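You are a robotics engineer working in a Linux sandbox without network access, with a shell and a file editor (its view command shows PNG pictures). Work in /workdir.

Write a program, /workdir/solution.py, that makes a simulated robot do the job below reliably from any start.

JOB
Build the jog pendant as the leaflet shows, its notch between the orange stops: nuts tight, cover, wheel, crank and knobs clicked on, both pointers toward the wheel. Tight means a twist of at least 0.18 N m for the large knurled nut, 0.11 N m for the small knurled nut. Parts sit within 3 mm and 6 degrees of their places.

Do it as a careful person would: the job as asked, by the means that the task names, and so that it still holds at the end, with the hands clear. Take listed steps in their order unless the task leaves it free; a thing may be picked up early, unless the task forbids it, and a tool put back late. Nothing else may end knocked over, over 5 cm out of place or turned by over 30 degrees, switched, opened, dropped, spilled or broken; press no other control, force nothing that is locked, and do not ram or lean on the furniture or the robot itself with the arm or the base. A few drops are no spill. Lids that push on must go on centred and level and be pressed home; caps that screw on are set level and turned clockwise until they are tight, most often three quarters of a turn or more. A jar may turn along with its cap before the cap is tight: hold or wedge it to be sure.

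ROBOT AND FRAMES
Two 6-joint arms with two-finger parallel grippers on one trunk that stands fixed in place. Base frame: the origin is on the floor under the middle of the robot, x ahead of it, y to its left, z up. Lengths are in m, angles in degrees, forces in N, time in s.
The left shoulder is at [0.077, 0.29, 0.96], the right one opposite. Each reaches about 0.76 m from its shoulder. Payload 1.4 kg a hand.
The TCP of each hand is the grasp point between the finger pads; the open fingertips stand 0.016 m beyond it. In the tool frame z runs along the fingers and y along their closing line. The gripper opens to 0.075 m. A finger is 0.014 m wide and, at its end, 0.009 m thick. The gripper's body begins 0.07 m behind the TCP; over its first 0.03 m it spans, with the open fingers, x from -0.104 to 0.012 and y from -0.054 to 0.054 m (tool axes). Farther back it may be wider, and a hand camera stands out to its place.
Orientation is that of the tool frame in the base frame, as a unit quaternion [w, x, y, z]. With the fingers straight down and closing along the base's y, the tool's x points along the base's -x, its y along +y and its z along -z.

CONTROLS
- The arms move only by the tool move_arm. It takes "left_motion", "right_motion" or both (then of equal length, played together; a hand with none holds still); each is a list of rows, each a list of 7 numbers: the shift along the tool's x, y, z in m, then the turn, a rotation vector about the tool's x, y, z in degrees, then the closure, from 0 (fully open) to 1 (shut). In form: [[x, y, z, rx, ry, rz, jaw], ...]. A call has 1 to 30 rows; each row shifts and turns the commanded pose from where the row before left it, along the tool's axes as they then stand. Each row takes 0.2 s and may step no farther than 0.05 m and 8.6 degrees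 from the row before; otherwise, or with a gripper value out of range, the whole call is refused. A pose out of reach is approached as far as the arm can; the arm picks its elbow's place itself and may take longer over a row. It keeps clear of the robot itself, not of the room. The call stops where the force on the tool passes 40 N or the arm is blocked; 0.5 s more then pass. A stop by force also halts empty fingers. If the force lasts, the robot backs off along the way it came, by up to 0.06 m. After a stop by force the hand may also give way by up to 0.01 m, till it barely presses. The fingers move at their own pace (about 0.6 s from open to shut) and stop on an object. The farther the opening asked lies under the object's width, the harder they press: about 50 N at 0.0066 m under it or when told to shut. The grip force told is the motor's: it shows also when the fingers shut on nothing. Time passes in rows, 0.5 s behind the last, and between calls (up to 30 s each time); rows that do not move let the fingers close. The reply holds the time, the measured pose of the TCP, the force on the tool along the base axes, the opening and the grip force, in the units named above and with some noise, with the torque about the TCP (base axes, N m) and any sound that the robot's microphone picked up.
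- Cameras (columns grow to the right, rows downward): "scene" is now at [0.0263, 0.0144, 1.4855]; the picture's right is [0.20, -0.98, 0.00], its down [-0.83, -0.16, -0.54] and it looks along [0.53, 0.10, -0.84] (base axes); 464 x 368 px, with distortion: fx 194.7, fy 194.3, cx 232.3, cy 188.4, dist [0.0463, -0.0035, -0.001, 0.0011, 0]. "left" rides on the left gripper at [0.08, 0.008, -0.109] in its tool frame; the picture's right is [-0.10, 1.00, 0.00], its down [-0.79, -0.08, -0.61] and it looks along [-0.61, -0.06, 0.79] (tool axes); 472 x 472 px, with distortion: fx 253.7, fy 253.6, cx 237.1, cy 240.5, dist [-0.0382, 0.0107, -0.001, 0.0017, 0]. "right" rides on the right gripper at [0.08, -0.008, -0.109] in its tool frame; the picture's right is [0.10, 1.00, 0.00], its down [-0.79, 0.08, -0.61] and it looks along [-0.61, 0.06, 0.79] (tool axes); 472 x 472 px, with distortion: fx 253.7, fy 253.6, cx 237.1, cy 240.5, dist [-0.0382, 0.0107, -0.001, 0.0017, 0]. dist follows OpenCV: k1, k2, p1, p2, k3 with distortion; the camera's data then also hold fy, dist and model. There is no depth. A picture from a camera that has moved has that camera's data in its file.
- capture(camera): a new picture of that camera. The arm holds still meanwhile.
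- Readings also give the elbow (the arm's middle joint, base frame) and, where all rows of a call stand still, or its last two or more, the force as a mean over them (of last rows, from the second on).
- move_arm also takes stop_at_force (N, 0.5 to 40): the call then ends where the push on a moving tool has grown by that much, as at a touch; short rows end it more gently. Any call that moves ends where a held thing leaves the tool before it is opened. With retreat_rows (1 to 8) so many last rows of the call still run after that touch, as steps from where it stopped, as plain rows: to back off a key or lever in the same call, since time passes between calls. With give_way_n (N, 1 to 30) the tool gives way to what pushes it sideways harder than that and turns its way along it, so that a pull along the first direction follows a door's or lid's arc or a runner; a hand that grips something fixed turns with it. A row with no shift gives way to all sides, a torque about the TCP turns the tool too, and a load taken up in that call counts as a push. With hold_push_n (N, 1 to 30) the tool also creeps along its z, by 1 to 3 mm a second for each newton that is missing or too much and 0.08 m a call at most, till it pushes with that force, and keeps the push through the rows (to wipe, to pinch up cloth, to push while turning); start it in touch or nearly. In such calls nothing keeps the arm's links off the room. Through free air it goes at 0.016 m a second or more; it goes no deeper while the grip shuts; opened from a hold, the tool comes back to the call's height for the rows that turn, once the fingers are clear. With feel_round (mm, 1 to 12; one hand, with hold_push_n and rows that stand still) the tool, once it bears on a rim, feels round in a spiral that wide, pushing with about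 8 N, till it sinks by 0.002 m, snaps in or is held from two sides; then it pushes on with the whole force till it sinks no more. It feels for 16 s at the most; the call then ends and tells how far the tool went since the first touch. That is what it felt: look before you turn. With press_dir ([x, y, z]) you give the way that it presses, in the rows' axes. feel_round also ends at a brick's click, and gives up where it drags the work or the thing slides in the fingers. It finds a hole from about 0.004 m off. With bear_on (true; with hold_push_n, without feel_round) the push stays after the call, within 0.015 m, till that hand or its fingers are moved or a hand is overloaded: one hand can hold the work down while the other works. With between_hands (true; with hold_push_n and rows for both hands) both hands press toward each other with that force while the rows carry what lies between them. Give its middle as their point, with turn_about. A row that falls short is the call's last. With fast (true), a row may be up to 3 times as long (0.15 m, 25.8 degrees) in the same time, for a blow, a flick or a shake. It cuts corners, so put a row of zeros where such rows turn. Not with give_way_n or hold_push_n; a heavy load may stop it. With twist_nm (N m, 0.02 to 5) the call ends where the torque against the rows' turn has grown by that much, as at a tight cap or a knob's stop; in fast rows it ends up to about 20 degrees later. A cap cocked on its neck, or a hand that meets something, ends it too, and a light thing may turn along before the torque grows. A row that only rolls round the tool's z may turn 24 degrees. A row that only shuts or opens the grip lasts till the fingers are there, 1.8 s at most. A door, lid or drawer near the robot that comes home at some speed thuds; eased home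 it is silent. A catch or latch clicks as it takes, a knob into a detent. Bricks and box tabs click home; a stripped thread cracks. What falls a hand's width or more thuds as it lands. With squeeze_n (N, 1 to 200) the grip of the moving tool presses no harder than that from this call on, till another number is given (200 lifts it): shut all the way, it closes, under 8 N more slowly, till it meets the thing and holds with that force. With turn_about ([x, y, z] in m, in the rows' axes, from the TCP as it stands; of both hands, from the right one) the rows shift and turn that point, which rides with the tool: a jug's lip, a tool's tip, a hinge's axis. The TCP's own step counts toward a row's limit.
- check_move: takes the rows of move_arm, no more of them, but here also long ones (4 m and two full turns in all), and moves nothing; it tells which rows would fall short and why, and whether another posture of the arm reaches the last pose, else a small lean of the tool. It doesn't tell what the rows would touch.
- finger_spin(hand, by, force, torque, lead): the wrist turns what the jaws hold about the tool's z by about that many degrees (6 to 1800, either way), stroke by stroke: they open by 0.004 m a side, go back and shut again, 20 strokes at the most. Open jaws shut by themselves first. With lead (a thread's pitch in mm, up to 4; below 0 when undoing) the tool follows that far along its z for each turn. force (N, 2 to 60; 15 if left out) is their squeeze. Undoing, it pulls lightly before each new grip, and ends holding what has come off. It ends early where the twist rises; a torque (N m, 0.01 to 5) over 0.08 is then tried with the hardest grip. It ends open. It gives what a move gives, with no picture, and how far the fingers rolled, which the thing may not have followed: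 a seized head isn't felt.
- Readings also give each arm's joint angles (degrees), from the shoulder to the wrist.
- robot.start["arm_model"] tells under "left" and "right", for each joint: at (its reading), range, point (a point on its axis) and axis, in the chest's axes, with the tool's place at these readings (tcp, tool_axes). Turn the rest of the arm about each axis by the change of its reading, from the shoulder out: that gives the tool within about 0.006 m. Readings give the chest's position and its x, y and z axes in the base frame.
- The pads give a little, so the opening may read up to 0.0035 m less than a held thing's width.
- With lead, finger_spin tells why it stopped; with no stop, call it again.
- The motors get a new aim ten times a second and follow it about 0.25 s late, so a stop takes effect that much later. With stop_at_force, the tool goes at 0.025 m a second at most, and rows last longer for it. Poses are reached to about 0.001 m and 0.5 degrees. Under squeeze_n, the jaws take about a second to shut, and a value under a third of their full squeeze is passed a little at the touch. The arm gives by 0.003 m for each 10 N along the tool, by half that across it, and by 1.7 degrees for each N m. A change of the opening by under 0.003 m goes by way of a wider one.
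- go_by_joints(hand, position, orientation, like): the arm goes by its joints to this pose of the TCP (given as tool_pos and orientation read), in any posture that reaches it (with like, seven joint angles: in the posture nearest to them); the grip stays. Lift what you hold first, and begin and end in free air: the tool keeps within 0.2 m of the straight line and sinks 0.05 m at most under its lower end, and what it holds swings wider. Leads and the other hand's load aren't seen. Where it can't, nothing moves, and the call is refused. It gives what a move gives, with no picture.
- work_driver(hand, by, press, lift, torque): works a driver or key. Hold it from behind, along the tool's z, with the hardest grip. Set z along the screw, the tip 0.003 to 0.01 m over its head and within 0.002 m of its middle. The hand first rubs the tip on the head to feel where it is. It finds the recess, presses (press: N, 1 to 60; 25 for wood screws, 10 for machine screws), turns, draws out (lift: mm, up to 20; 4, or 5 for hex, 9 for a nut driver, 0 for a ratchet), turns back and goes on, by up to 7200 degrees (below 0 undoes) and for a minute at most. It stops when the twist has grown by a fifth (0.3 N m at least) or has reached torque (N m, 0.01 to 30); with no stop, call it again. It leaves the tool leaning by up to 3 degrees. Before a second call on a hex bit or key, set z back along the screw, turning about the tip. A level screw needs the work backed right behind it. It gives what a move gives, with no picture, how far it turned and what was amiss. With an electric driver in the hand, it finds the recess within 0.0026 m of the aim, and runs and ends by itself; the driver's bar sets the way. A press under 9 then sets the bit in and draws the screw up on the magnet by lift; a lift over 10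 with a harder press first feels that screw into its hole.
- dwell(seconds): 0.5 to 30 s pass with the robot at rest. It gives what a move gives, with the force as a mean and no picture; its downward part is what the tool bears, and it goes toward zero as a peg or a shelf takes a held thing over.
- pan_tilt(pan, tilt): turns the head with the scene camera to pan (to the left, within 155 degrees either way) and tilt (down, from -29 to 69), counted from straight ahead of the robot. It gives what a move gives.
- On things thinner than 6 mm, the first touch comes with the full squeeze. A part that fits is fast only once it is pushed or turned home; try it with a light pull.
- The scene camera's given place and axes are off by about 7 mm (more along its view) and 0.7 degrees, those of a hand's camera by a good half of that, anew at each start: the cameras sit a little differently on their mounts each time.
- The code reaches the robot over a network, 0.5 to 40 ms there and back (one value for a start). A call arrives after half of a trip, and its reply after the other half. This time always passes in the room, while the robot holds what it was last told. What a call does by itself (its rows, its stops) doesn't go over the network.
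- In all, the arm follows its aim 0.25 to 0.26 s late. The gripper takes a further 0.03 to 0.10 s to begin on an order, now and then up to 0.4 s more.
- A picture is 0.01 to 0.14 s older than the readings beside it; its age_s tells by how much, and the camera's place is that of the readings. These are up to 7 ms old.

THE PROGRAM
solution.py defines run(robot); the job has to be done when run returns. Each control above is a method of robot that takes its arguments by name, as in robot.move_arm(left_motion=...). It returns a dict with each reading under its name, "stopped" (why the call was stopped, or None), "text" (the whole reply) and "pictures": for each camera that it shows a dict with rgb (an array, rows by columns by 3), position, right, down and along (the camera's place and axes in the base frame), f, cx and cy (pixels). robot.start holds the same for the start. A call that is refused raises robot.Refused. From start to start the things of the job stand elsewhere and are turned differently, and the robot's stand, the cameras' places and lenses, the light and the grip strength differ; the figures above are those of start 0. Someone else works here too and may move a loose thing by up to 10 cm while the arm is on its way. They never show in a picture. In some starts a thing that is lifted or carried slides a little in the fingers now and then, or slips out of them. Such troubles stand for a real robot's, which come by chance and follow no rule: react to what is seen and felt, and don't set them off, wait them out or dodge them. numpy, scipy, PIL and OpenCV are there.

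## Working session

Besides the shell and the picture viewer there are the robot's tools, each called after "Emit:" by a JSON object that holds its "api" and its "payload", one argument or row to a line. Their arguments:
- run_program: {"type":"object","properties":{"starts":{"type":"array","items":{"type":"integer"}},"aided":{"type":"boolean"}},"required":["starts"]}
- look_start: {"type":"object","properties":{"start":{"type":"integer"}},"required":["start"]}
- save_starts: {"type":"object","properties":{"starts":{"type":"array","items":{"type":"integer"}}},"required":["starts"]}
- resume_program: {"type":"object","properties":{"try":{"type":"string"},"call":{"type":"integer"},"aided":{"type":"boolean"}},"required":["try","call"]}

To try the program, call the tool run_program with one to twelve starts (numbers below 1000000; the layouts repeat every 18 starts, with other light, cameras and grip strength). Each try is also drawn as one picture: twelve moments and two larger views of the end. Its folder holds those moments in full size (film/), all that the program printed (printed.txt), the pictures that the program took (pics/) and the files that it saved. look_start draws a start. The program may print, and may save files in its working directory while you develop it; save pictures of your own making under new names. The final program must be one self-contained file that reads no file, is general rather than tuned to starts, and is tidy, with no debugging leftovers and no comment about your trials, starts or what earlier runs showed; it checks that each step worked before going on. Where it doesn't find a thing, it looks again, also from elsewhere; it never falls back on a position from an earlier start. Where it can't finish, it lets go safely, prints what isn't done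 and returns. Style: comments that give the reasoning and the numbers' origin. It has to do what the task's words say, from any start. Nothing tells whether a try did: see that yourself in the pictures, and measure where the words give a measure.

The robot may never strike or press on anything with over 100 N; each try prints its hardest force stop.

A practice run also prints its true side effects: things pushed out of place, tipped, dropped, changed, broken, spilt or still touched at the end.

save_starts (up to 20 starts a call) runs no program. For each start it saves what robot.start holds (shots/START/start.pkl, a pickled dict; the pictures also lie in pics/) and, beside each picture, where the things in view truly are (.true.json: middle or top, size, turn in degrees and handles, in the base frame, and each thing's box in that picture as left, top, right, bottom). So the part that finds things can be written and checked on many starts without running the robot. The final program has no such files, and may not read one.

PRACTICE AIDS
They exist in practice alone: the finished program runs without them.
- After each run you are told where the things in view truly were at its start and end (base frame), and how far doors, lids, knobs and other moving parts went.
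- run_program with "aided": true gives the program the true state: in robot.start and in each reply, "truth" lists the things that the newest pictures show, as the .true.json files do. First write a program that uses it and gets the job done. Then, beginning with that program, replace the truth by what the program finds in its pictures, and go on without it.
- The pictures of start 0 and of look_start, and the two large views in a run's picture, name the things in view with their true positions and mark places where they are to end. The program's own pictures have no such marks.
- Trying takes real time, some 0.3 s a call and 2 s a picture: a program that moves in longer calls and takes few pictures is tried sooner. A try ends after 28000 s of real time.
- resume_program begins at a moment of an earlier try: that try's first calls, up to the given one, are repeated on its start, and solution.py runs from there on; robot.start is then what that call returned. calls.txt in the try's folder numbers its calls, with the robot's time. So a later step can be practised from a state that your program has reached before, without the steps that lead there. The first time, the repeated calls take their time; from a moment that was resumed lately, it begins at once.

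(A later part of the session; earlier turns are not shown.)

```bash
cd /workdir; cat src/h_job.py | sed -n 1,420p
```

```text
# ---------------------------------------------------------------------------
# The job.
# ---------------------------------------------------------------------------

@dataclasses.dataclass
class Seat:
    """Where a part belongs: on which earlier part, at which place of that, and how it gets there.

    ledges: heights above the seat at which the part is caught if it is off by more than their play (in x, y).
    stiffness: the lean of the hand that counts as a slight drawback.
    clicks: whether it has to be pressed home.
    twist: for a nut, the torque (N m) that makes it tight.
    patience: the cost of going there directly above which the part is rather laid down on the way.
    """

    name: str
    kind: Kind
    parent: str
    at: tuple
    ledges: dict
    stiffness: float = 15
    clicks: bool = False
    twist: float = None
    patience: float = 4

    @property
    def entry(self):
        return max(self.ledges)


# The ledges are the rims of the seats, the tops of the shafts and the shoulders of the bushings; their play is
# the clearance and what the chamfers add to it.
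SEATS = [
    Seat("shell", SHELL, "cradle", (0, 0, 14.3), {8.6: 2}),
    Seat("board", BOARD, "shell", (BOARD_X + 0.3, 0, 7.3), {10.2: (5, 1.8), 6.5: 1.5}),
    Seat("near switch", SWITCH, "board", (SWITCH_XS[0] - BOARD_X, 0, BOARD_TOP), {4.7: 1.5}),
    Seat("far switch", SWITCH, "board", (SWITCH_XS[1] - BOARD_X, 0, BOARD_TOP), {4.7: 1.5}),
    Seat("encoder", ENCODER, "board", (ENCODER_X - BOARD_X, 0, BOARD_TOP), {4.4: 2.2}),
    Seat("gland", GLAND, "shell", (-84.8, 0, 4.8), {13: (1, 9), 10.3: (9, 0.75)}, 40),
    Seat("cover", COVER, "shell", (0, 0, 18.1), {36: 3.5, 17: 1.5}, 8, clicks=True),
    Seat("ring", RING, "encoder", (0, 0, 22.1), {23: 5.5, 13.5: 1.8}),
    Seat("near nut", SMALL_NUT, "near switch", (0, 0, 25.3), {14.8: 3.3, 5.3: 1.3}, twist=0.11),
    Seat("far nut", SMALL_NUT, "far switch", (0, 0, 25.3), {14.8: 3.3, 5.3: 1.3}, twist=0.11),
    Seat("large nut", LARGE_NUT, "encoder", (0, 0, 31.1), {14.8: 5.3, 4.8: 1.4}, twist=0.18),
    Seat("wheel", WHEEL, "encoder", (0, 0, 37), {9: 1.5}, 10, clicks=True),
    Seat("near knob", KNOB, "near switch", (0, 0, 31.2), {8.8: 1.5}, 8, clicks=True),
    Seat("far knob", KNOB, "far switch", (0, 0, 31.2), {8.8: 1.5}, 8, clicks=True),
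    Seat("crank", CRANK, "wheel", (0, -15, 5.7), {8: 1.2}, 25, clicks=True, patience=12),
]
FLOORS = (0, 13, 24, 45)        # what a stray part may lie on: the mat, the cover or cradle, the board, the pendant


class Doubt:
    """How far a held part may be from where the pictures put it, as weights on a grid of errors.

    A picture tells the part's direction well and its distance badly. The height at which it comes to rest tells
    that, since it can only stand on the ledge to which its true offset leads.
    """

    def __init__(self, sight, along):
        side, across = unit(cross(sight, Z)), np.arange(-2.4, 2.5, 0.4)
        steps = grid(np.arange(-8, 8.1, 0.4), across, across)
        self.errors = steps @ np.array([sight, side, cross(sight, side)])
        self.prior = (1 + np.square(steps / (along, 0.55, 0.55)) / 4).prod(axis=1) ** -2.5      # with long tails
        self.prior /= self.prior.sum()
        self.weights = self.prior

    def aim(self):
        """The sideways offset, as pictured, at which the part is likeliest to go in."""
        level = self.errors * (1, 1, 0)
        best = level[self.weights.argmax()]
        for _ in range(8):      # a landing scatters by 0.6 mm, and the seats have a little more play than that
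            near = self.weights * np.exp(-0.5 * np.square((level - best) / 0.9).sum(axis=1))
            best = near @ level / near.sum()
        return -best

    def landed(self, offset, ledges):
        """Learn from the offset at which the part seems to stand; returns the chance that it is home, and its height."""
        true, passing, caught = offset + self.errors, 1.0, 0.0

        def stands_at(height):
            return np.exp(-0.5 * ((true[:, 2] - height) / 0.9) ** 2)

        for height, play in ledges.items():     # even within the play it may stick on a chamfer
            catching = 0.1 + 0.9 * ndtr(3 * (np.linalg.norm(true[:, :2] / play, axis=1) - 1))
            caught = caught + passing * catching * (0.03 + stands_at(height - 0.3))
            passing = passing * (1 - catching)
        home = (0.02 + passing) * stands_at(0.2) * self.weights
        weights = home + caught * self.weights
        chance, self.weights = home.sum() / weights.sum(), 0.97 * weights / weights.sum() + 0.03 * self.prior
        return chance, self.weights @ true[:, 2]


def nut_grip(foot, middle, lean, yaw):
    """The grip on a nut that comes down on the point foot; the lower corner of the fingertips stays just above that.

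    Leaning by 15 degrees puts the wrist over the nut, so that the arm's large joints hardly move in a stroke,
    and lifts the backs of the fingers over the neighbouring shaft. Leaning more makes the arm reach farther.
    """
    return hand_pose(foot + Z * 5.5, middle + yaw, lean) @ pose(vec((15 - lean) / 7.5, 0, 3 - TIP))


class Job(Bench):
    def __init__(self, robot):
        super().__init__(robot)
        self.seated = {"cradle": self.cradle}
        self.turned = {}        # for each nut, how far the hand has turned it
        self.tight = set()
        self.last_seen = {}     # for each kind, where one was lost sight of
        self.mishaps = 0        # in the present step
        self.blind = 0          # pictures in a row that did not show the held part

    def place_of(self, seat):
        parent = self.seated[seat.parent]
        yaw = yaw_of(self.seated.get("shell", parent).T if parent.kind is not BOARD else parent.T)
        return pose(parent.T[:3, 3] + rot(Z * (yaw_of(parent.T) if parent.kind.turn == 360 else 0)) @ seat.at, yaw=yaw)

    # --- Finding a thing

    def refit(self, views, thing, prior, reach=3.0, mean=None, heights=(0,)):
        """Correct the thing's pose from the views, and return the fit."""
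        starts = [shifted(thing.T, Z * height) for height in heights]
        fit = locate(views, thing.kind.shape, starts, prior, reach, self.bodies(thing), mean=mean)
        dbg("refit", thing.kind.name, fit.support, fit.T[:3, 3], fit=fit, view=views[0], quiet=True)
        if fit.plausible:
            thing.T = fit.T
        return fit

    def nearer_arm(self, point):
        return min(self.arms, key=lambda arm: np.linalg.norm(point - arm.shoulder))

    def inspect(self, thing, arm):
        """Look at the thing closely from two sides; tells whether it is still there."""
        views = self.look_at(arm, thing.middle, 205 + thing.kind.radius / 2, (-35, 35))
        if thing.kind.may_lean and thing.kind.height < 9:       # from above, a slight lean of a flat thing hardly shows
            views = self.look_at(arm, thing.middle, 220, [0], slant=30) + views
        if views:
            seen = examine(views[::-1], thing.kind, thing.T, self.bodies(thing), 9, thorough=True)
            dbg("inspect", thing.kind.name, seen.quality, gap(seen.T, thing.T), "tilt", tilt_of(seen.T), seen.middle, view=views[-1])
            if seen.quality > 0.29:
                thing.T, thing.quality = trued(views, seen, self.bodies(thing)), seen.quality
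                return True
        self.things.remove(thing)
        return False

    def search(self, kind, near):
        """Look again for a thing: round where it last was, then over the whole mat from changing places."""
        if near is not None:
            views = []
            for dx, dy in ((0, 0), (70, 60), (70, -60), (-70, 60), (-70, -60)):
                target = near * (1, 1, 0) + (dx, dy, 0)
                views += self.look_at(self.nearer_arm(target), target, 250, [dy / 3])
                if len(views) in (1, 3, 5):
                    self.take_stock(views, near[:2] - 170, near[:2] + 170, (0,) if len(views) < 5 else FLOORS)
                    if kind not in self.missing():
                        return
        for shift, turn in (((0, 0), 25), ((40, 45), -25), ((-30, -40), 0)):
            if self.loose(kind):
                return
            self.survey(shift, turn, (0,) if turn > 0 else FLOORS)

    def fetch(self, kind):
        """A loose thing of the kind, freshly seen."""
        for _ in range(4):
            if not self.loose(kind) or kind in self.last_seen:
                self.search(kind, self.last_seen.pop(kind, None))
            if not self.loose(kind):
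                break
            thing = min(self.loose(kind), key=lambda thing: np.linalg.norm(thing.middle))
            if self.inspect(thing, self.nearer_arm(thing.middle + Y * -40)):
                return thing
            self.search(kind, thing.middle)
            for found in self.loose(kind):
                if np.linalg.norm(found.middle - thing.middle) < 8:
                    return found
        raise Trouble(f"the {kind.name} was not found")

    # --- Taking and leaving

    def descend(self, arm, measure, height, last, about=None):
        """Come down from a height over a goal to the last height, steering by pictures.

        measure() takes a picture and tells the nudge that leads to the goal. Friction leaves the arm a little off
        its command at each stop, so each picture is heeded less than the one before; and while the hand is
        not in line at the last height, it bobs, which frees the joints.
        """
        for k in range(9):
            miss = measure() + np.r_[Z * height, 0, 0, 0]
            aside, askew = np.linalg.norm(miss[:2]), np.linalg.norm(miss[3:])
            dbg("  descend", height, miss)
            if aside > 25 or askew > 25:
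                raise Trouble("a part is not where it was thought to be")
            if height <= last and k > 0 and (aside < 0.7 + 0.12 * k and askew < 1 + 0.2 * k or k == 8):
                return miss
            miss *= max(0.4, 1 / (1 + 0.7 * k))
            lower = max(last, height - 5) if height > last + 8 else last
            if height > last:
                arm.creep(miss + np.r_[Z * (lower - height), 0, 0, 0], about=about)
            else:
                arm.creep(miss + np.r_[Z * 5, 0, 0, 0], -Z * 5, about=about)
            height = lower

    def ease_off(self, arm):
        """Take the load off the hand, which would else spring when it lets go."""
        arm.creep(gap(shifted(arm.tool(), -Z * 2), arm.aimed()))

    def touch_down(self, arm):
        """Lower the hand till it no longer follows and bears down with more than the joints' friction accounts for."""
        for _ in range(6):
            before = arm.tool()[2, 3]
            arm.creep(-Z * 4)
            if before - arm.tool()[2, 3] < 1.6 and arm.push() > 3:
                return

    def pick(self, thing, errand):
        arm, kind = errand.arm, thing.kind

        def measure(touching=False):
            # A picture tells a thing's distance to only 2 mm; the height of the mat, where known, tells it better.
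            view, flat = self.look(arm), lies_flat(kind, thing.T)
            floor, doubt = (lowest_tip(arm.tool()), 0.7) if touching else (0, 1.2 if view.anchored else 3)
            mean = shifted(levelled(kind, thing.T), Z * floor) if flat else None
            prior = spread(4, 4, doubt, 0.6, 0.6, 4) if flat else spread(4, 4, 2, 2, 2, 3)
            if not self.refit([view], thing, prior, 6, mean).plausible and \
                    self.refit([view], thing, spread(8, 8, 8, 2, 2, 4), 16, heights=(-9, 0, 9)).quality < 0.3:
                raise Trouble(f"the {kind.name} is no longer where it was")
            return gap(thing.T @ errand.grasp, arm.tool())

        self.open_to(arm, errand.opening)
        tips = lowest_tip(thing.T @ errand.grasp, errand.opening)
        hover, clear = min(thing.corners[:, 2].max() - tips, 16) + 4, tips - thing.corners[:, 2].min()
        self.travel(arm, shifted(thing.T @ errand.grasp, Z * (hover + 8)))
        miss = self.descend(arm, measure, hover + 8, hover)
        thin = lies_flat(kind, thing.T) and (clear < 1 or kind.grips[0][0][2] < 1)
        if thin:
            arm.creep(-Z * (hover + 1 - miss[2]))
            self.touch_down(arm)
            miss = measure(True)
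        else:
            # Friction holds the arm up to 5 mm behind its command, so the height is always come at from above.
            arm.creep(-Z * (hover - 3 - miss[2]))
            for k in range(5):
                miss = measure()
                if -1.8 - 0.2 * k < miss[2] < 1.4 + 0.2 * k or k == 4:
                    break
                rise = 12 * (miss[2] > 0)
                arm.creep(miss * (0.4, 0.4, 0, 0, 0, 0) + np.r_[Z * rise, 0, 0, 0], Z * (miss[2] * (1.2 if rise else 0.8) - rise))
        dbg("down", miss, "tips", lowest_tip(arm.tool()), arm.push())
        if np.linalg.norm(miss[:2]) > 4.5 or abs(miss[2]) > (6 if thin else 4):
            raise Trouble(f"the fingers are not round the {kind.name}")

        before = arm.tool()
        arm.jaws(0)
        dbg("grip", arm.opening(), errand.width)
        # The pads give by up to 3.5 mm; a thing that is taken askew may turn till it lies flat against them.
        if not -max(4.5, errand.rough * errand.width / 2) < arm.opening() - errand.width < 1.4 + 4 * errand.rough:
            arm.jaws(errand.opening)
            raise Trouble(f"the fingers did not get the {kind.name} properly")
        hold = inv(arm.tool()) @ thing.T
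        arm.held, arm.hold = thing, shifted(hold, -Y * apply(hold, apply(errand.grasp, Z * TIP))[1])
        arm.width = min(errand.width, arm.opening() + 3.5)
        # As the fingers shut, they may take the thing with them as the arm settles, or squeeze it out sideways.
        self.check_hold(arm, self.look(arm), (gap(arm.tool(), before)[:3], 1.5 * cross(before[:3, 1], Z)), fresh=True)
        arm.creep(Z * (10 + 9 * thin))
        if self.check_hold(arm, self.look(arm), (), fresh=True) < 0.28 and not errand.rough:
            raise Trouble(f"the {kind.name} does not sit in the fingers as it should")

    def check_hold(self, arm, view, slides=(4 * Z,), fresh=False):
        """See how the thing sits in the fingers now, and tell how well the picture shows it there.

        It can only move in the pads' plane, in which the camera lies too. A picture tells a move across its sight
        well and one along it badly, so the move is taken to lie along the slide that is likeliest.
        """
        thing, tool = arm.held, view.cam @ inv(arm.mount)
        if not arm.grips():
            raise Trouble(f"the {thing.kind.name} has slipped out of the fingers")
        closing, large = tool[:3, 1], thing.kind.radius > 40
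        across = unit(cross(closing, thing.middle - view.eye))
        way = unit(0.5 * across + sum((slide - closing * (slide @ closing)) * (slide @ across) for slide in slides))
        prior = spread(3, 0.35, 1.5 if large else 0.15, *((1.5, 2, 3) if fresh else (0.7, 4, 0.7)),
                       axes=np.column_stack([way, closing, cross(way, closing)]))
        bodies = self.bodies(thing)
        starts = [nudged(thing.T, np.r_[way * far, closing * tip])
                  for far in np.arange(-10.5, 11, 1.5) for tip in ((-6, -3, 0, 3, 6) if large else (0,))]
        fit = locate([view], thing.kind.shape, starts, prior, 0.8, bodies, mean=thing.T, search=3)
        # The first sights are against the plain mat. Later ones are against clutter, and must be clearly better.
        stay = fit_edges([view], [(thing.kind.shape, pose())], thing.T, 1e4 * prior, bodies, 3).support
        moved = np.linalg.norm(gap(fit.T, thing.T)[:3])
        dbg("hold", fit.support, stay, gap(inv(tool) @ fit.T, arm.hold), "open", arm.opening(), view=view)
        if fit.support > max(0.36, stay + 0.01 * moved + (-0.02 if fresh or large else 0.05)):
            thing.T, stay = fit.T, fit.support
        thing.T = trued([view], thing, bodies)
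        arm.hold = inv(tool) @ thing.T
        return stay

    def release(self, arm, gap=2.5):
        thing = arm.held
        self.ease_off(arm)
        thing.T = arm.tool() @ arm.hold
        arm.jaws(arm.opening() + 2 * gap + 2)
        arm.held = None
        return thing

    def put_down(self, errand):
        arm = errand.arm
        self.travel(arm, shifted(errand.goal, Z * 12) @ inv(arm.hold))
        self.check_hold(arm, self.look(arm))
        arm.creep(-Z * 14)
        self.touch_down(arm)
        thing = self.release(arm, 4)
        thing.T = levelled(thing.kind, thing.T)
        arm.creep(Z * 15)

    # --- Fitting

    def follow_assembly(self, view):
        """The parts have play in the cradle; see where they are now."""
        parts = [thing for thing in self.things if thing.fixed and thing is not self.cradle]
        if parts and view.anchored:
            fit = fit_edges([view], [thing.body for thing in parts], pose(), spread(0.2, 0.2, 0.01, 0.01, 0.01, 0.1),
                            self.bodies(*parts), 3)
            for thing in parts:
                thing.T = fit.T @ thing.T

    def offset(self, arm, seat, turn):
        """Take a picture, and tell the nudge that would bring the held part to its seat."""
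        view = self.look(arm)
        self.blind = self.blind + 1 if self.check_hold(arm, view) < 0.25 else 0
        if self.blind > 3:
            self.blind = 0
            raise Trouble(f"the {seat.name} no longer shows where the fingers held it")
        self.follow_assembly(view)
        dbg("offset", view.anchored, self.place_of(seat)[:3, 3], quiet=True)
        return gap(self.place_of(seat) @ pose(yaw=turn), arm.held.T)

    def press(self, arm, most, lean=(0, 0), done=lambda: False):
        """Bear down harder step by step, leaning sideways, till it is done or pushes with the most; then ease off."""
        step, count = np.r_[lean, -4], 0
        while count < most / 1.5 and arm.push() < most and not done():
            arm.creep(step * (count < 3, count < 3, 1))
            count += 1
        dbg("pressed", count, arm.push())
        arm.creep(-step * (min(count, 3), min(count, 3), count), pace=5)

    def insert(self, seat, errand):
        """Take the held part to its seat and put it in, lifting it and aiming anew as long as it is caught on a ledge.

        The heights are those commanded. The arm is soft: it bears down with 0.5 N for each mm that it is held up.
        """
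        arm, turn = errand.arm, yaw_of(inv(self.place_of(seat)) @ errand.goal)
        ledge, height, snaps, hops, presses, aim = seat.entry, seat.entry + 12, self.link.snaps, 0, 0, np.zeros(6)

        def measure():
            return self.offset(arm, seat, turn)

        def clicked():
            return self.link.snaps > snaps

        self.travel(arm, shifted(errand.goal, Z * height) @ inv(arm.hold))
        sight = arm.tool()[:3, :3] @ unit(apply(arm.hold, seat.kind.middle) - arm.mount[:3, 3])
        doubt = Doubt(sight, 0.6 if seat.kind.radius > 40 else 1.4)
        for _ in range(20):
            last_aim, aim = aim, np.r_[doubt.aim(), 0, 0, 0]
            if hops % 4 == 0:
                height = ledge + 3 - self.descend(arm, lambda: measure() + aim, height, ledge + 3, arm.hold)[2]
            else:       # half of where it has landed is chance
                mend = 0.5 * (miss + last_aim) + aim - last_aim
                arm.creep(mend * (1, 1, 0, 1, 1, 1) + (0, 0, 2, 0, 0, 0), -Z * 7, about=arm.hold)
                height = ledge + 3
            arm.creep(Z * (ledge - 4 - height), pace=1)
            # It is lowered till it is held up; but over a ledge that is much lower, it is aimed anew first.
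            height, floor = ledge - 4, max([-7] + [lower + 3 for lower in seat.ledges if lower < ledge - 15])
            while True:
                step = 8.5 if height - floor > 11.5 else height - floor
                arm.creep(-Z * step)
                height, miss = height - step, measure()
                held_up = -miss[2] > height + 6.5
                if held_up or height < floor + 0.1:
                    break
            if floor > 0 and not held_up:
                ledge, hops = floor - 3, 0
                continue
            hops += 1
            chance, stand = doubt.landed(-miss[:3], seat.ledges)
            dbg("landed", seat.name, hops, miss, arm.push(), "aim", aim[:2], "home", chance, "stand", stand)
            inside = stand < min(seat.ledges) - 2
            if seat.clicks and inside and not clicked():
                self.press(arm, 16, done=clicked)
                presses += 1
            elif not seat.clicks and seat.parent in ("cradle", "shell", "board") and \
                    (inside or hops % 3 == 0) and (chance < 0.9 or seat.entry < 6):
                # On a chamfer, a harder push that leans toward the seat slides it in. On a low rim, a part that is
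                # nearer to the camera than it seems looks as if it were home, so the push leans that way as well.
                # The loose switches and encoder would tip under such a push on what goes over them.
                self.press(arm, 10, 2 * unit(miss[:2] + doubt.aim()[:2] + 0.6 * unit(sight[:2])))
                before, miss = miss, measure()
                if miss[2] > before[2] + 1.2:
                    chance, stand = doubt.landed(-miss[:3], seat.ledges)
                dbg("shoved", seat.name, miss, arm.push(), "home", chance)
            if clicked() if seat.clicks else chance > 0.75:
                return turn
            if presses > 3:
                break
            ledge = min([top for top in seat.ledges if top > stand - 2.5], default=seat.entry)
            ledge = max(top for top in seat.ledges if top < ledge + 5)
            pops = self.link.pops
            arm.creep(Z * (ledge + 8 - height))
            if self.link.pops > pops:       # it was fast after all, and has taken another part up with it
                arm.creep(-Z * (ledge + 8 - height))
                return turn
            height = ledge + 8
        raise Trouble(f"the {seat.name} does not go into its place")

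    def two_views(self, arm, target):
        """A picture from where the hand is, and one from well round to the side."""
        first = self.look(arm)
        turn = wrap(yaw_of(arm.tool() @ pose(yaw=180)) - arm.bearing(target))
        return [first] + self.look_at(arm, target, 185, [turn - 70 if turn > 0 else turn + 70], above=12)
```

```bash
cd /workdir; cat src/h_job.py | sed -n 420,740p
```

```text
        return [first] + self.look_at(arm, target, 185, [turn - 70 if turn > 0 else turn + 70], above=12)

    def measure_seated(self, views, thing, place):
        """The thing's pose as the views show it near its place, as a miss, and how well they show it."""
        if not views:
            raise Trouble(f"the {thing.kind.name} cannot be looked at")
        self.follow_assembly(views[-1])
        thing.T = place
        quality = self.refit(views[::-1], thing, spread(2, 2, 3, 4, 4, 4), 4).quality
        thing.T = trued(views, thing, self.bodies(thing))
        dbg("seated", thing.kind.name, quality, gap(thing.T, place), thing.T[:3, 3], [v.anchored for v in views], view=views[-1])
        return gap(thing.T, place), quality

    def confirm(self, seat, arm, turn):
        """Let go, and see from two sides whether the part sits in its place; in doubt, from two more."""
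        thing = self.release(arm)
        arm.creep(Z * 15)
        place = self.place_of(seat) @ pose(yaw=turn)
        for least in (0.44, 0.38):      # a part that is seated scores 0.48 or more, one that is tipped about 0.3
            views = self.two_views(arm, place[:3, 3] + thing.kind.middle) if least > 0.4 else \
                self.look_at(arm, thing.middle, 200, (-20, 25))
            miss, quality = self.measure_seated(views, thing, self.place_of(seat) @ pose(yaw=turn))
            level = np.linalg.norm(miss[3:5]) < (12 if seat.twist else 7) and abs(miss[5]) < 5
            if seat.clicks or quality > least and level and np.linalg.norm(miss[:2]) < 2 and miss[2] < 2.8:
                thing.T = pose(self.place_of(seat)[:3, 3] + 0.7 * miss[:3] * (1, 1, 0), yaw=yaw_of(thing.T))
                thing.fixed, self.seated[seat.name] = True, thing
                return
        raise Trouble(f"the {seat.name} does not sit in its place")

    def neighbours(self, thing):
        """The loose parts that lie on the thing, and those that lie within a finger's room of it."""
        riders, beside = [], []
        for other in self.things:
            if other is not thing and other.kind.grips and not other.fixed:
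                skin = apply(other.T, other.kind.skin)
                gaps = [thing.kind.shape.distance(apply(inv(thing.T), skin - Z * drop)).min() for drop in (0, 3, 6, 10)]
                if min(gaps) < 0 and other.middle[2] > max(thing.middle[2], other.kind.middle[2]) + 1.5:
                    riders.append(other)
                elif gaps[0] < 25:
                    beside.append(other)
        return riders, beside

    def shift(self, thing, errand):
        dbg("relay", thing.kind.name, errand.arm.side, errand.cost, errand.goal[:3, 3], yaw_of(errand.goal))
        self.pick(thing, errand)
        self.put_down(errand)

    def clear_away(self, things):
        """Take one of the things to a free place; tells whether that changed anything."""
        for thing in things:
            if not self.inspect(thing, self.nearer_arm(thing.middle)):
                return True
            planner = Planner(self, thing)
            errand = planner.aside(self.arms[0]) or planner.aside(self.arms[1])
            if errand:
                self.shift(thing, errand)
                return True
        return False

    def mount(self, seat):
        """Fit one part. Where no grasp suits both ends of its way, it is first laid down somewhere handier."""
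        for relays in range(6):
            thing = self.fetch(seat.kind)
            riders, beside = self.neighbours(thing)
            if self.clear_away(riders):
                continue
            if riders and self.mishaps < 3:     # in the end it is lifted all the same, and what lies on it slides off
                raise Trouble(f"the {riders[0].kind.name} lies on the {seat.kind.name}")
            planner, place = Planner(self, thing), self.place_of(seat)
            task = [(0, place @ pose(yaw=yaw)) for yaw in range(0, 360, seat.kind.turn or 15)], seat.entry + 12, seat.stiffness
            errand = planner.best(*task)
            dbg("direct", errand and errand.cost)
            if errand is None or errand.cost > seat.patience + 6 * relays:
                plan = planner.swivel if seat.kind is CRANK else planner.detour     # it can't be stood up on its thin pin
                detour = plan(self.nearer_arm(place[:3, 3]), *task)
                if detour and (errand is None or detour.cost + 2 < errand.cost):
                    self.shift(thing, detour)
                    continue
            if errand:
                dbg("errand", seat.name, errand.arm.side, errand.cost, "yaw", yaw_of(thing.T @ errand.grasp @ pose(yaw=180)), "lean", 180 - tilt_of(errand.grasp), "open", errand.opening)
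                self.pick(thing, errand)
                self.confirm(seat, errand.arm, self.insert(seat, errand))
                return
            if not self.clear_away(beside):
                break
        raise Trouble(f"no arm can take the {seat.kind.name} to its place")

    # --- The nuts

    THREAD = 3.0        # a nut slides down to this far above its end, and the pitch is 1 mm
    STROKE = 40.0       # each way; farther round, a finger would meet the neighbouring nut
    LOOSE = 14.0        # the fingers open by this for the swing back, in which the hand strays by up to 5 mm

    def wrench(self, seat, foot):
        """The arm that best turns a nut there, and its grip for each yaw from the middle of its strokes."""
        options, free = [], 32 if seat.kind is LARGE_NUT else 8       # the small nuts are each other's neighbours
        for arm, lean, middle in itertools.product(self.arms, (15, 22, 30), range(-free, free + 1, 8)):
            grip = functools.partial(nut_grip, foot, middle, lean)
            joints = [arm.solve(grip(self.STROKE * k / 2)) for k in range(-2, 3)]
            if all(q is not None for q in joints):
                cost = abs(middle) / free + (lean - 15) / 5 + max(0, 55 - min(q[2] for q in joints)) / 4
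                options.append((cost + self.misgivings(arm, grip(self.STROKE)) / 2, arm, grip))
        if not options:
            raise Trouble("no arm can turn the nut")
        dbg("wrench", min(options, key=lambda option: option[0])[0], min(options, key=lambda option: option[0])[2].args)
        return min(options, key=lambda option: option[0])[1:]

    def stroke(self, arm, nut, poses, squeeze, twist):
        """Grip the nut, turn it through the poses and let go; returns the angle turned, and whether the twist ended it."""
        width = 2 * nut.kind.radius
        arm.jaws(0, squeeze_n=squeeze)
        if abs(arm.opening() - width) > 3:
            raise Trouble(f"the fingers did not get the {nut.kind.name}")
        stopped = arm.trace(poses[1:], twist_nm=twist)
        angle = gap(poses[0], arm.aimed())[5]
        dbg("stroke", squeeze, angle, "twist", arm.twist(), vec(*arm.read("contact_force")), arm.opening(), stopped and stopped[:60], tr(self, "nut"))
        arm.jaws(width + self.LOOSE, squeeze_n=200)
        return angle, "torque" in str(stopped)

    def tighten(self, seat):
        """Run the nut down its thread by strokes of the wrist, and pull it tight."""
        nut, foot = self.seated[seat.name], self.place_of(seat)[:3, 3] - Z * self.THREAD
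        (arm, grip), yaw, trim, stops = self.wrench(seat, foot), self.STROKE, np.zeros(3), 0

        def measure():
            self.look(arm)
            return gap(grip(yaw), arm.tool())

        self.open_to(arm, 2 * nut.kind.radius + self.LOOSE)
        self.travel(arm, shifted(grip(yaw), Z * 25))
        self.descend(arm, measure, 25, 15)
        arm.creep(-Z * 15)
        for _ in range(32):
            turned = self.turned.get(seat.name, 0)
            nut.T = shifted(self.place_of(seat), -Z * min(self.THREAD, turned / 400))
            # The last part is turned slowly, since the arm runs on for 0.3 s after a stop, and too much twist
            # would wrench the cover off. The pads then need 1 N of squeeze for each 0.011 N m, and some to spare.
            last = turned > 1000 or stops
            yaws = np.linspace(30, -30, 31) if last else np.linspace(self.STROKE, -self.STROKE, 11)
            if abs(yaw - yaws[0]) > 1:
                arm.trace([shifted(grip(yaw + share * (yaws[0] - yaw)), trim) for share in (0.1, 0.3, 0.55, 0.78, 0.93, 1)],
                          fast=True)
            yaw = yaws[0]
            for _ in range(3):
                miss = measure()[:3]
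                dbg("  nut miss", miss, trim, arm.push())
                trim = np.clip(trim + 0.3 * miss, -4, 4)
                if np.linalg.norm(miss) < (3 if last else 4.5):
                    break
                arm.follow([shifted(grip(yaw), trim + share * miss) for share in (0.7, 0)], 2.5)
            # The nut gets what is asked or a little less, so a quarter more is asked.
            angle, stopped = self.stroke(arm, nut, [shifted(grip(each), trim) for each in yaws],
                                         90 * seat.twist + 17 if last else 15, 0.8 * seat.twist + 0.082)
            self.turned[seat.name], yaw = turned + angle, yaw - angle
            if self.sprung():
                if stopped and turned > 1000:       # the cover gives way only to more twist than a nut needs
                    self.tight.add(seat.name)
                raise Trouble("a part has sprung off")
            # It is tight when a fresh grip meets the twist at once. Before its three turns that is doubted longer.
            stops = stops + 1 if stopped and angle < 25 else int(stopped)
            if stops >= (2 if turned > 1050 else 4):
                break
        else:
            raise Trouble(f"the {seat.name} does not get tight")
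        EXPERIMENT(self, seat, arm, grip, trim)  # dbg
        arm.creep(Z * 22)
        down = shifted(self.place_of(seat), -Z * self.THREAD)
        miss, quality = self.measure_seated(self.two_views(arm, foot), nut, down)
        nut.T = down
        if quality > 0.25 and miss[2] > 2:
            raise Trouble(f"the {seat.name} is not down")
        self.tight.add(seat.name)

    # --- Checking and mending

    def amiss(self, seats):
        """Look the pendant over from three sides; returns those of the seats whose parts do not show in their places."""
        views, faulty = self.look_at(self.nearer_arm(Z), Z * 50, 215, (-45, 0, 45)), []
        for seat in seats:
            thing, place = self.seated[seat.name], shifted(self.place_of(seat), -Z * self.THREAD * (seat.name in self.tight))
            if seat.kind.turn < 360:
                place = pose(place[:3, 3], yaw=yaw_of(thing.T))
            miss, quality = self.measure_seated(views, thing, place)
            if quality < 0.36 or np.linalg.norm(miss[:2]) > 3 or abs(miss[2]) > 4 or abs(miss[5]) > 6:
                faulty.append(seat)
            else:
                thing.T = pose(place[:3, 3] + 0.7 * miss[:3] * (1, 1, 0), yaw=yaw_of(thing.T))
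        return faulty

    def unseat(self, seats):
        for seat in seats:
            self.seated.pop(seat.name).fixed = False

    def visit(self, thing, grasps, width, opening):
        """Bring a hand to the easiest of these poses in the frame of a part of the pendant; returns the arm."""
        planner = Planner(self, thing)
        efforts = [(planner.effort(arm, thing.T @ grasp, width, (2,), 40), arm, thing.T @ grasp)
                   for grasp in grasps for arm in self.arms]
        efforts = [(effort[0], arm, tool) for effort, arm, tool in efforts if effort]
        if not efforts:
            raise Trouble(f"no arm can get at the {thing.kind.name}")
        arm, tool = min(efforts, key=lambda effort: effort[0])[1:]
        self.open_to(arm, opening)
        self.travel(arm, shifted(tool, Z * 30))
        self.descend(arm, lambda: self.look(arm) and gap(tool, arm.tool()), 30, 22)
        arm.creep(-Z * 22)
        return arm

    def sprung(self):
        """Whether fewer parts are clicked on than have been."""
        return self.link.snaps - self.link.pops < sum(seat.clicks for seat in SEATS if seat.name in self.seated)

    def mend(self):
        """A part has sprung off. Fit it anew if it has left its place; else press all clicked parts on again."""
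        tops = [seat for seat in SEATS if seat.clicks and seat.name in self.seated and seat.kind is not COVER]
        self.unseat(self.amiss(tops) if tops else [])
        cover = self.seated["cover"]
        targets = [(self.seated[seat.name], [0], [0]) for seat in tops if seat.name in self.seated]
        for thing, xs, ys in targets + [(cover, xs, (-22, 0, 22)) for xs in ((10, -27), (-27, -64))]:
            if self.sprung():
                arm = self.visit(thing, [hand_pose(spot, yaw, lean) @ pose(-Z * TIP) for lean in (0, 15)
                                         for spot in grid(xs, ys, [thing.kind.height + 1]) for yaw in range(-90, 91, 45)], 0, 0)
                arm.creep(-Z * 25)
                arm.creep(Z * 35)
        if self.sprung():
            for x in (-30, 30) if not tops else ():      # gripping cover and shell at once squares them for the next try
                arm = self.visit(cover, [hand_pose((x, 0, -6), 0, lean) @ pose(-Z * TIP) for lean in (0, 15, 30)], 58, 70)
                arm.jaws(0, squeeze_n=20)
                arm.jaws(70, squeeze_n=200)
            raise Trouble("a part has sprung off and does not click on again")

    # --- The whole

    def let_go(self):
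        """After a mishap: set down what a hand still holds, and note what it has lost."""
        for arm in self.arms:
            thing = arm.held
            if thing and arm.grips():
                with contextlib.suppress(Trouble):      # where it can't go straight up, it travels from where it is
                    self.ease_off(arm)
                    arm.creep(Z * 25)
                planner = Planner(self, thing)
                errand = planner.onward(arm, planner.free_places(self.arms[0])) or planner.onward(arm, planner.free_places(arm))
                if errand:
                    self.put_down(errand)
                    continue
            if thing:
                thing.T, arm.held = arm.tool() @ arm.hold, None
                self.things.remove(thing)
                self.last_seen[thing.kind] = thing.middle
            arm.jaws(max(arm.span, min(arm.opening() + 8, FULL_OPENING)), squeeze_n=200)

    def attempt(self, step, *arguments):
        """Do the step, starting it afresh after each mishap."""
        for self.mishaps in range(10):
            try:
                if self.mishaps:
                    self.let_go()
                return step(*arguments)
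            except Trouble as trouble:
                dbg("TROUBLE", trouble)
                last_trouble = trouble
                if self.last_goal:
                    self.shunned.append((*self.last_goal, 8 if isinstance(trouble, Bump) else 2))
        raise last_trouble

    def undone(self):
        return [seat for seat in SEATS if seat.name not in (self.tight if seat.twist else self.seated)]

    def advance(self):
        """Do what is due next."""
        if self.sprung():
            return self.mend()
        if self.mishaps and [seat.kind for seat in self.undone()[:1]] == [COVER]:       # what is under it may be in its way
            self.unseat(self.amiss(SEATS[2:6]))
        for seat in self.undone()[:1]:
            (self.tighten if seat.name in self.seated else self.mount)(seat)
            checkpoint(self, seat.name + (" tight" if seat.name in self.tight else " on"))
            dbg("DONE", seat.name, self.link.snaps, self.link.pops, tr(self, "nut", "cover", "knob", "wheel", "crank"))

    def build(self):
        """Go through the leaflet's steps; returns the seats whose parts look wrong in the end."""
        if self.room is None:
            self.attempt(self.find_cradle)
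            self.attempt(self.survey)
        for _ in range(3 * len(SEATS)):
            if self.undone() or self.sprung():
                self.attempt(self.advance)
        showing = [seat for seat in SEATS if seat.name in self.seated and (seat.clicks or seat.kind is GLAND)]
        return self.attempt(self.amiss, showing)

    def leave(self):
        """Set down what is held and take the hands away, as far as that can be done."""
        with contextlib.suppress(Trouble):
            self.attempt(self.let_go)
        for arm in self.arms:
            with contextlib.suppress(Trouble):
                self.attempt(self.park, arm)


def run(robot):
    job, faulty = Job(robot), []
    BENCH[:] = [job]  # dbg
    try:
        faulty = job.build()
    except Trouble as trouble:
        print(f"Stopped, because {trouble}.")
    finally:
        job.leave()
    if job.undone():
        print("Not done: " + ", ".join(seat.name for seat in job.undone()) + ".")
    if faulty:
        print("Fitted, but not seen in the right place: " + ", ".join(seat.name for seat in faulty) + ".")
    if not job.undone() and not faulty:
        print("The pendant is built.")
```

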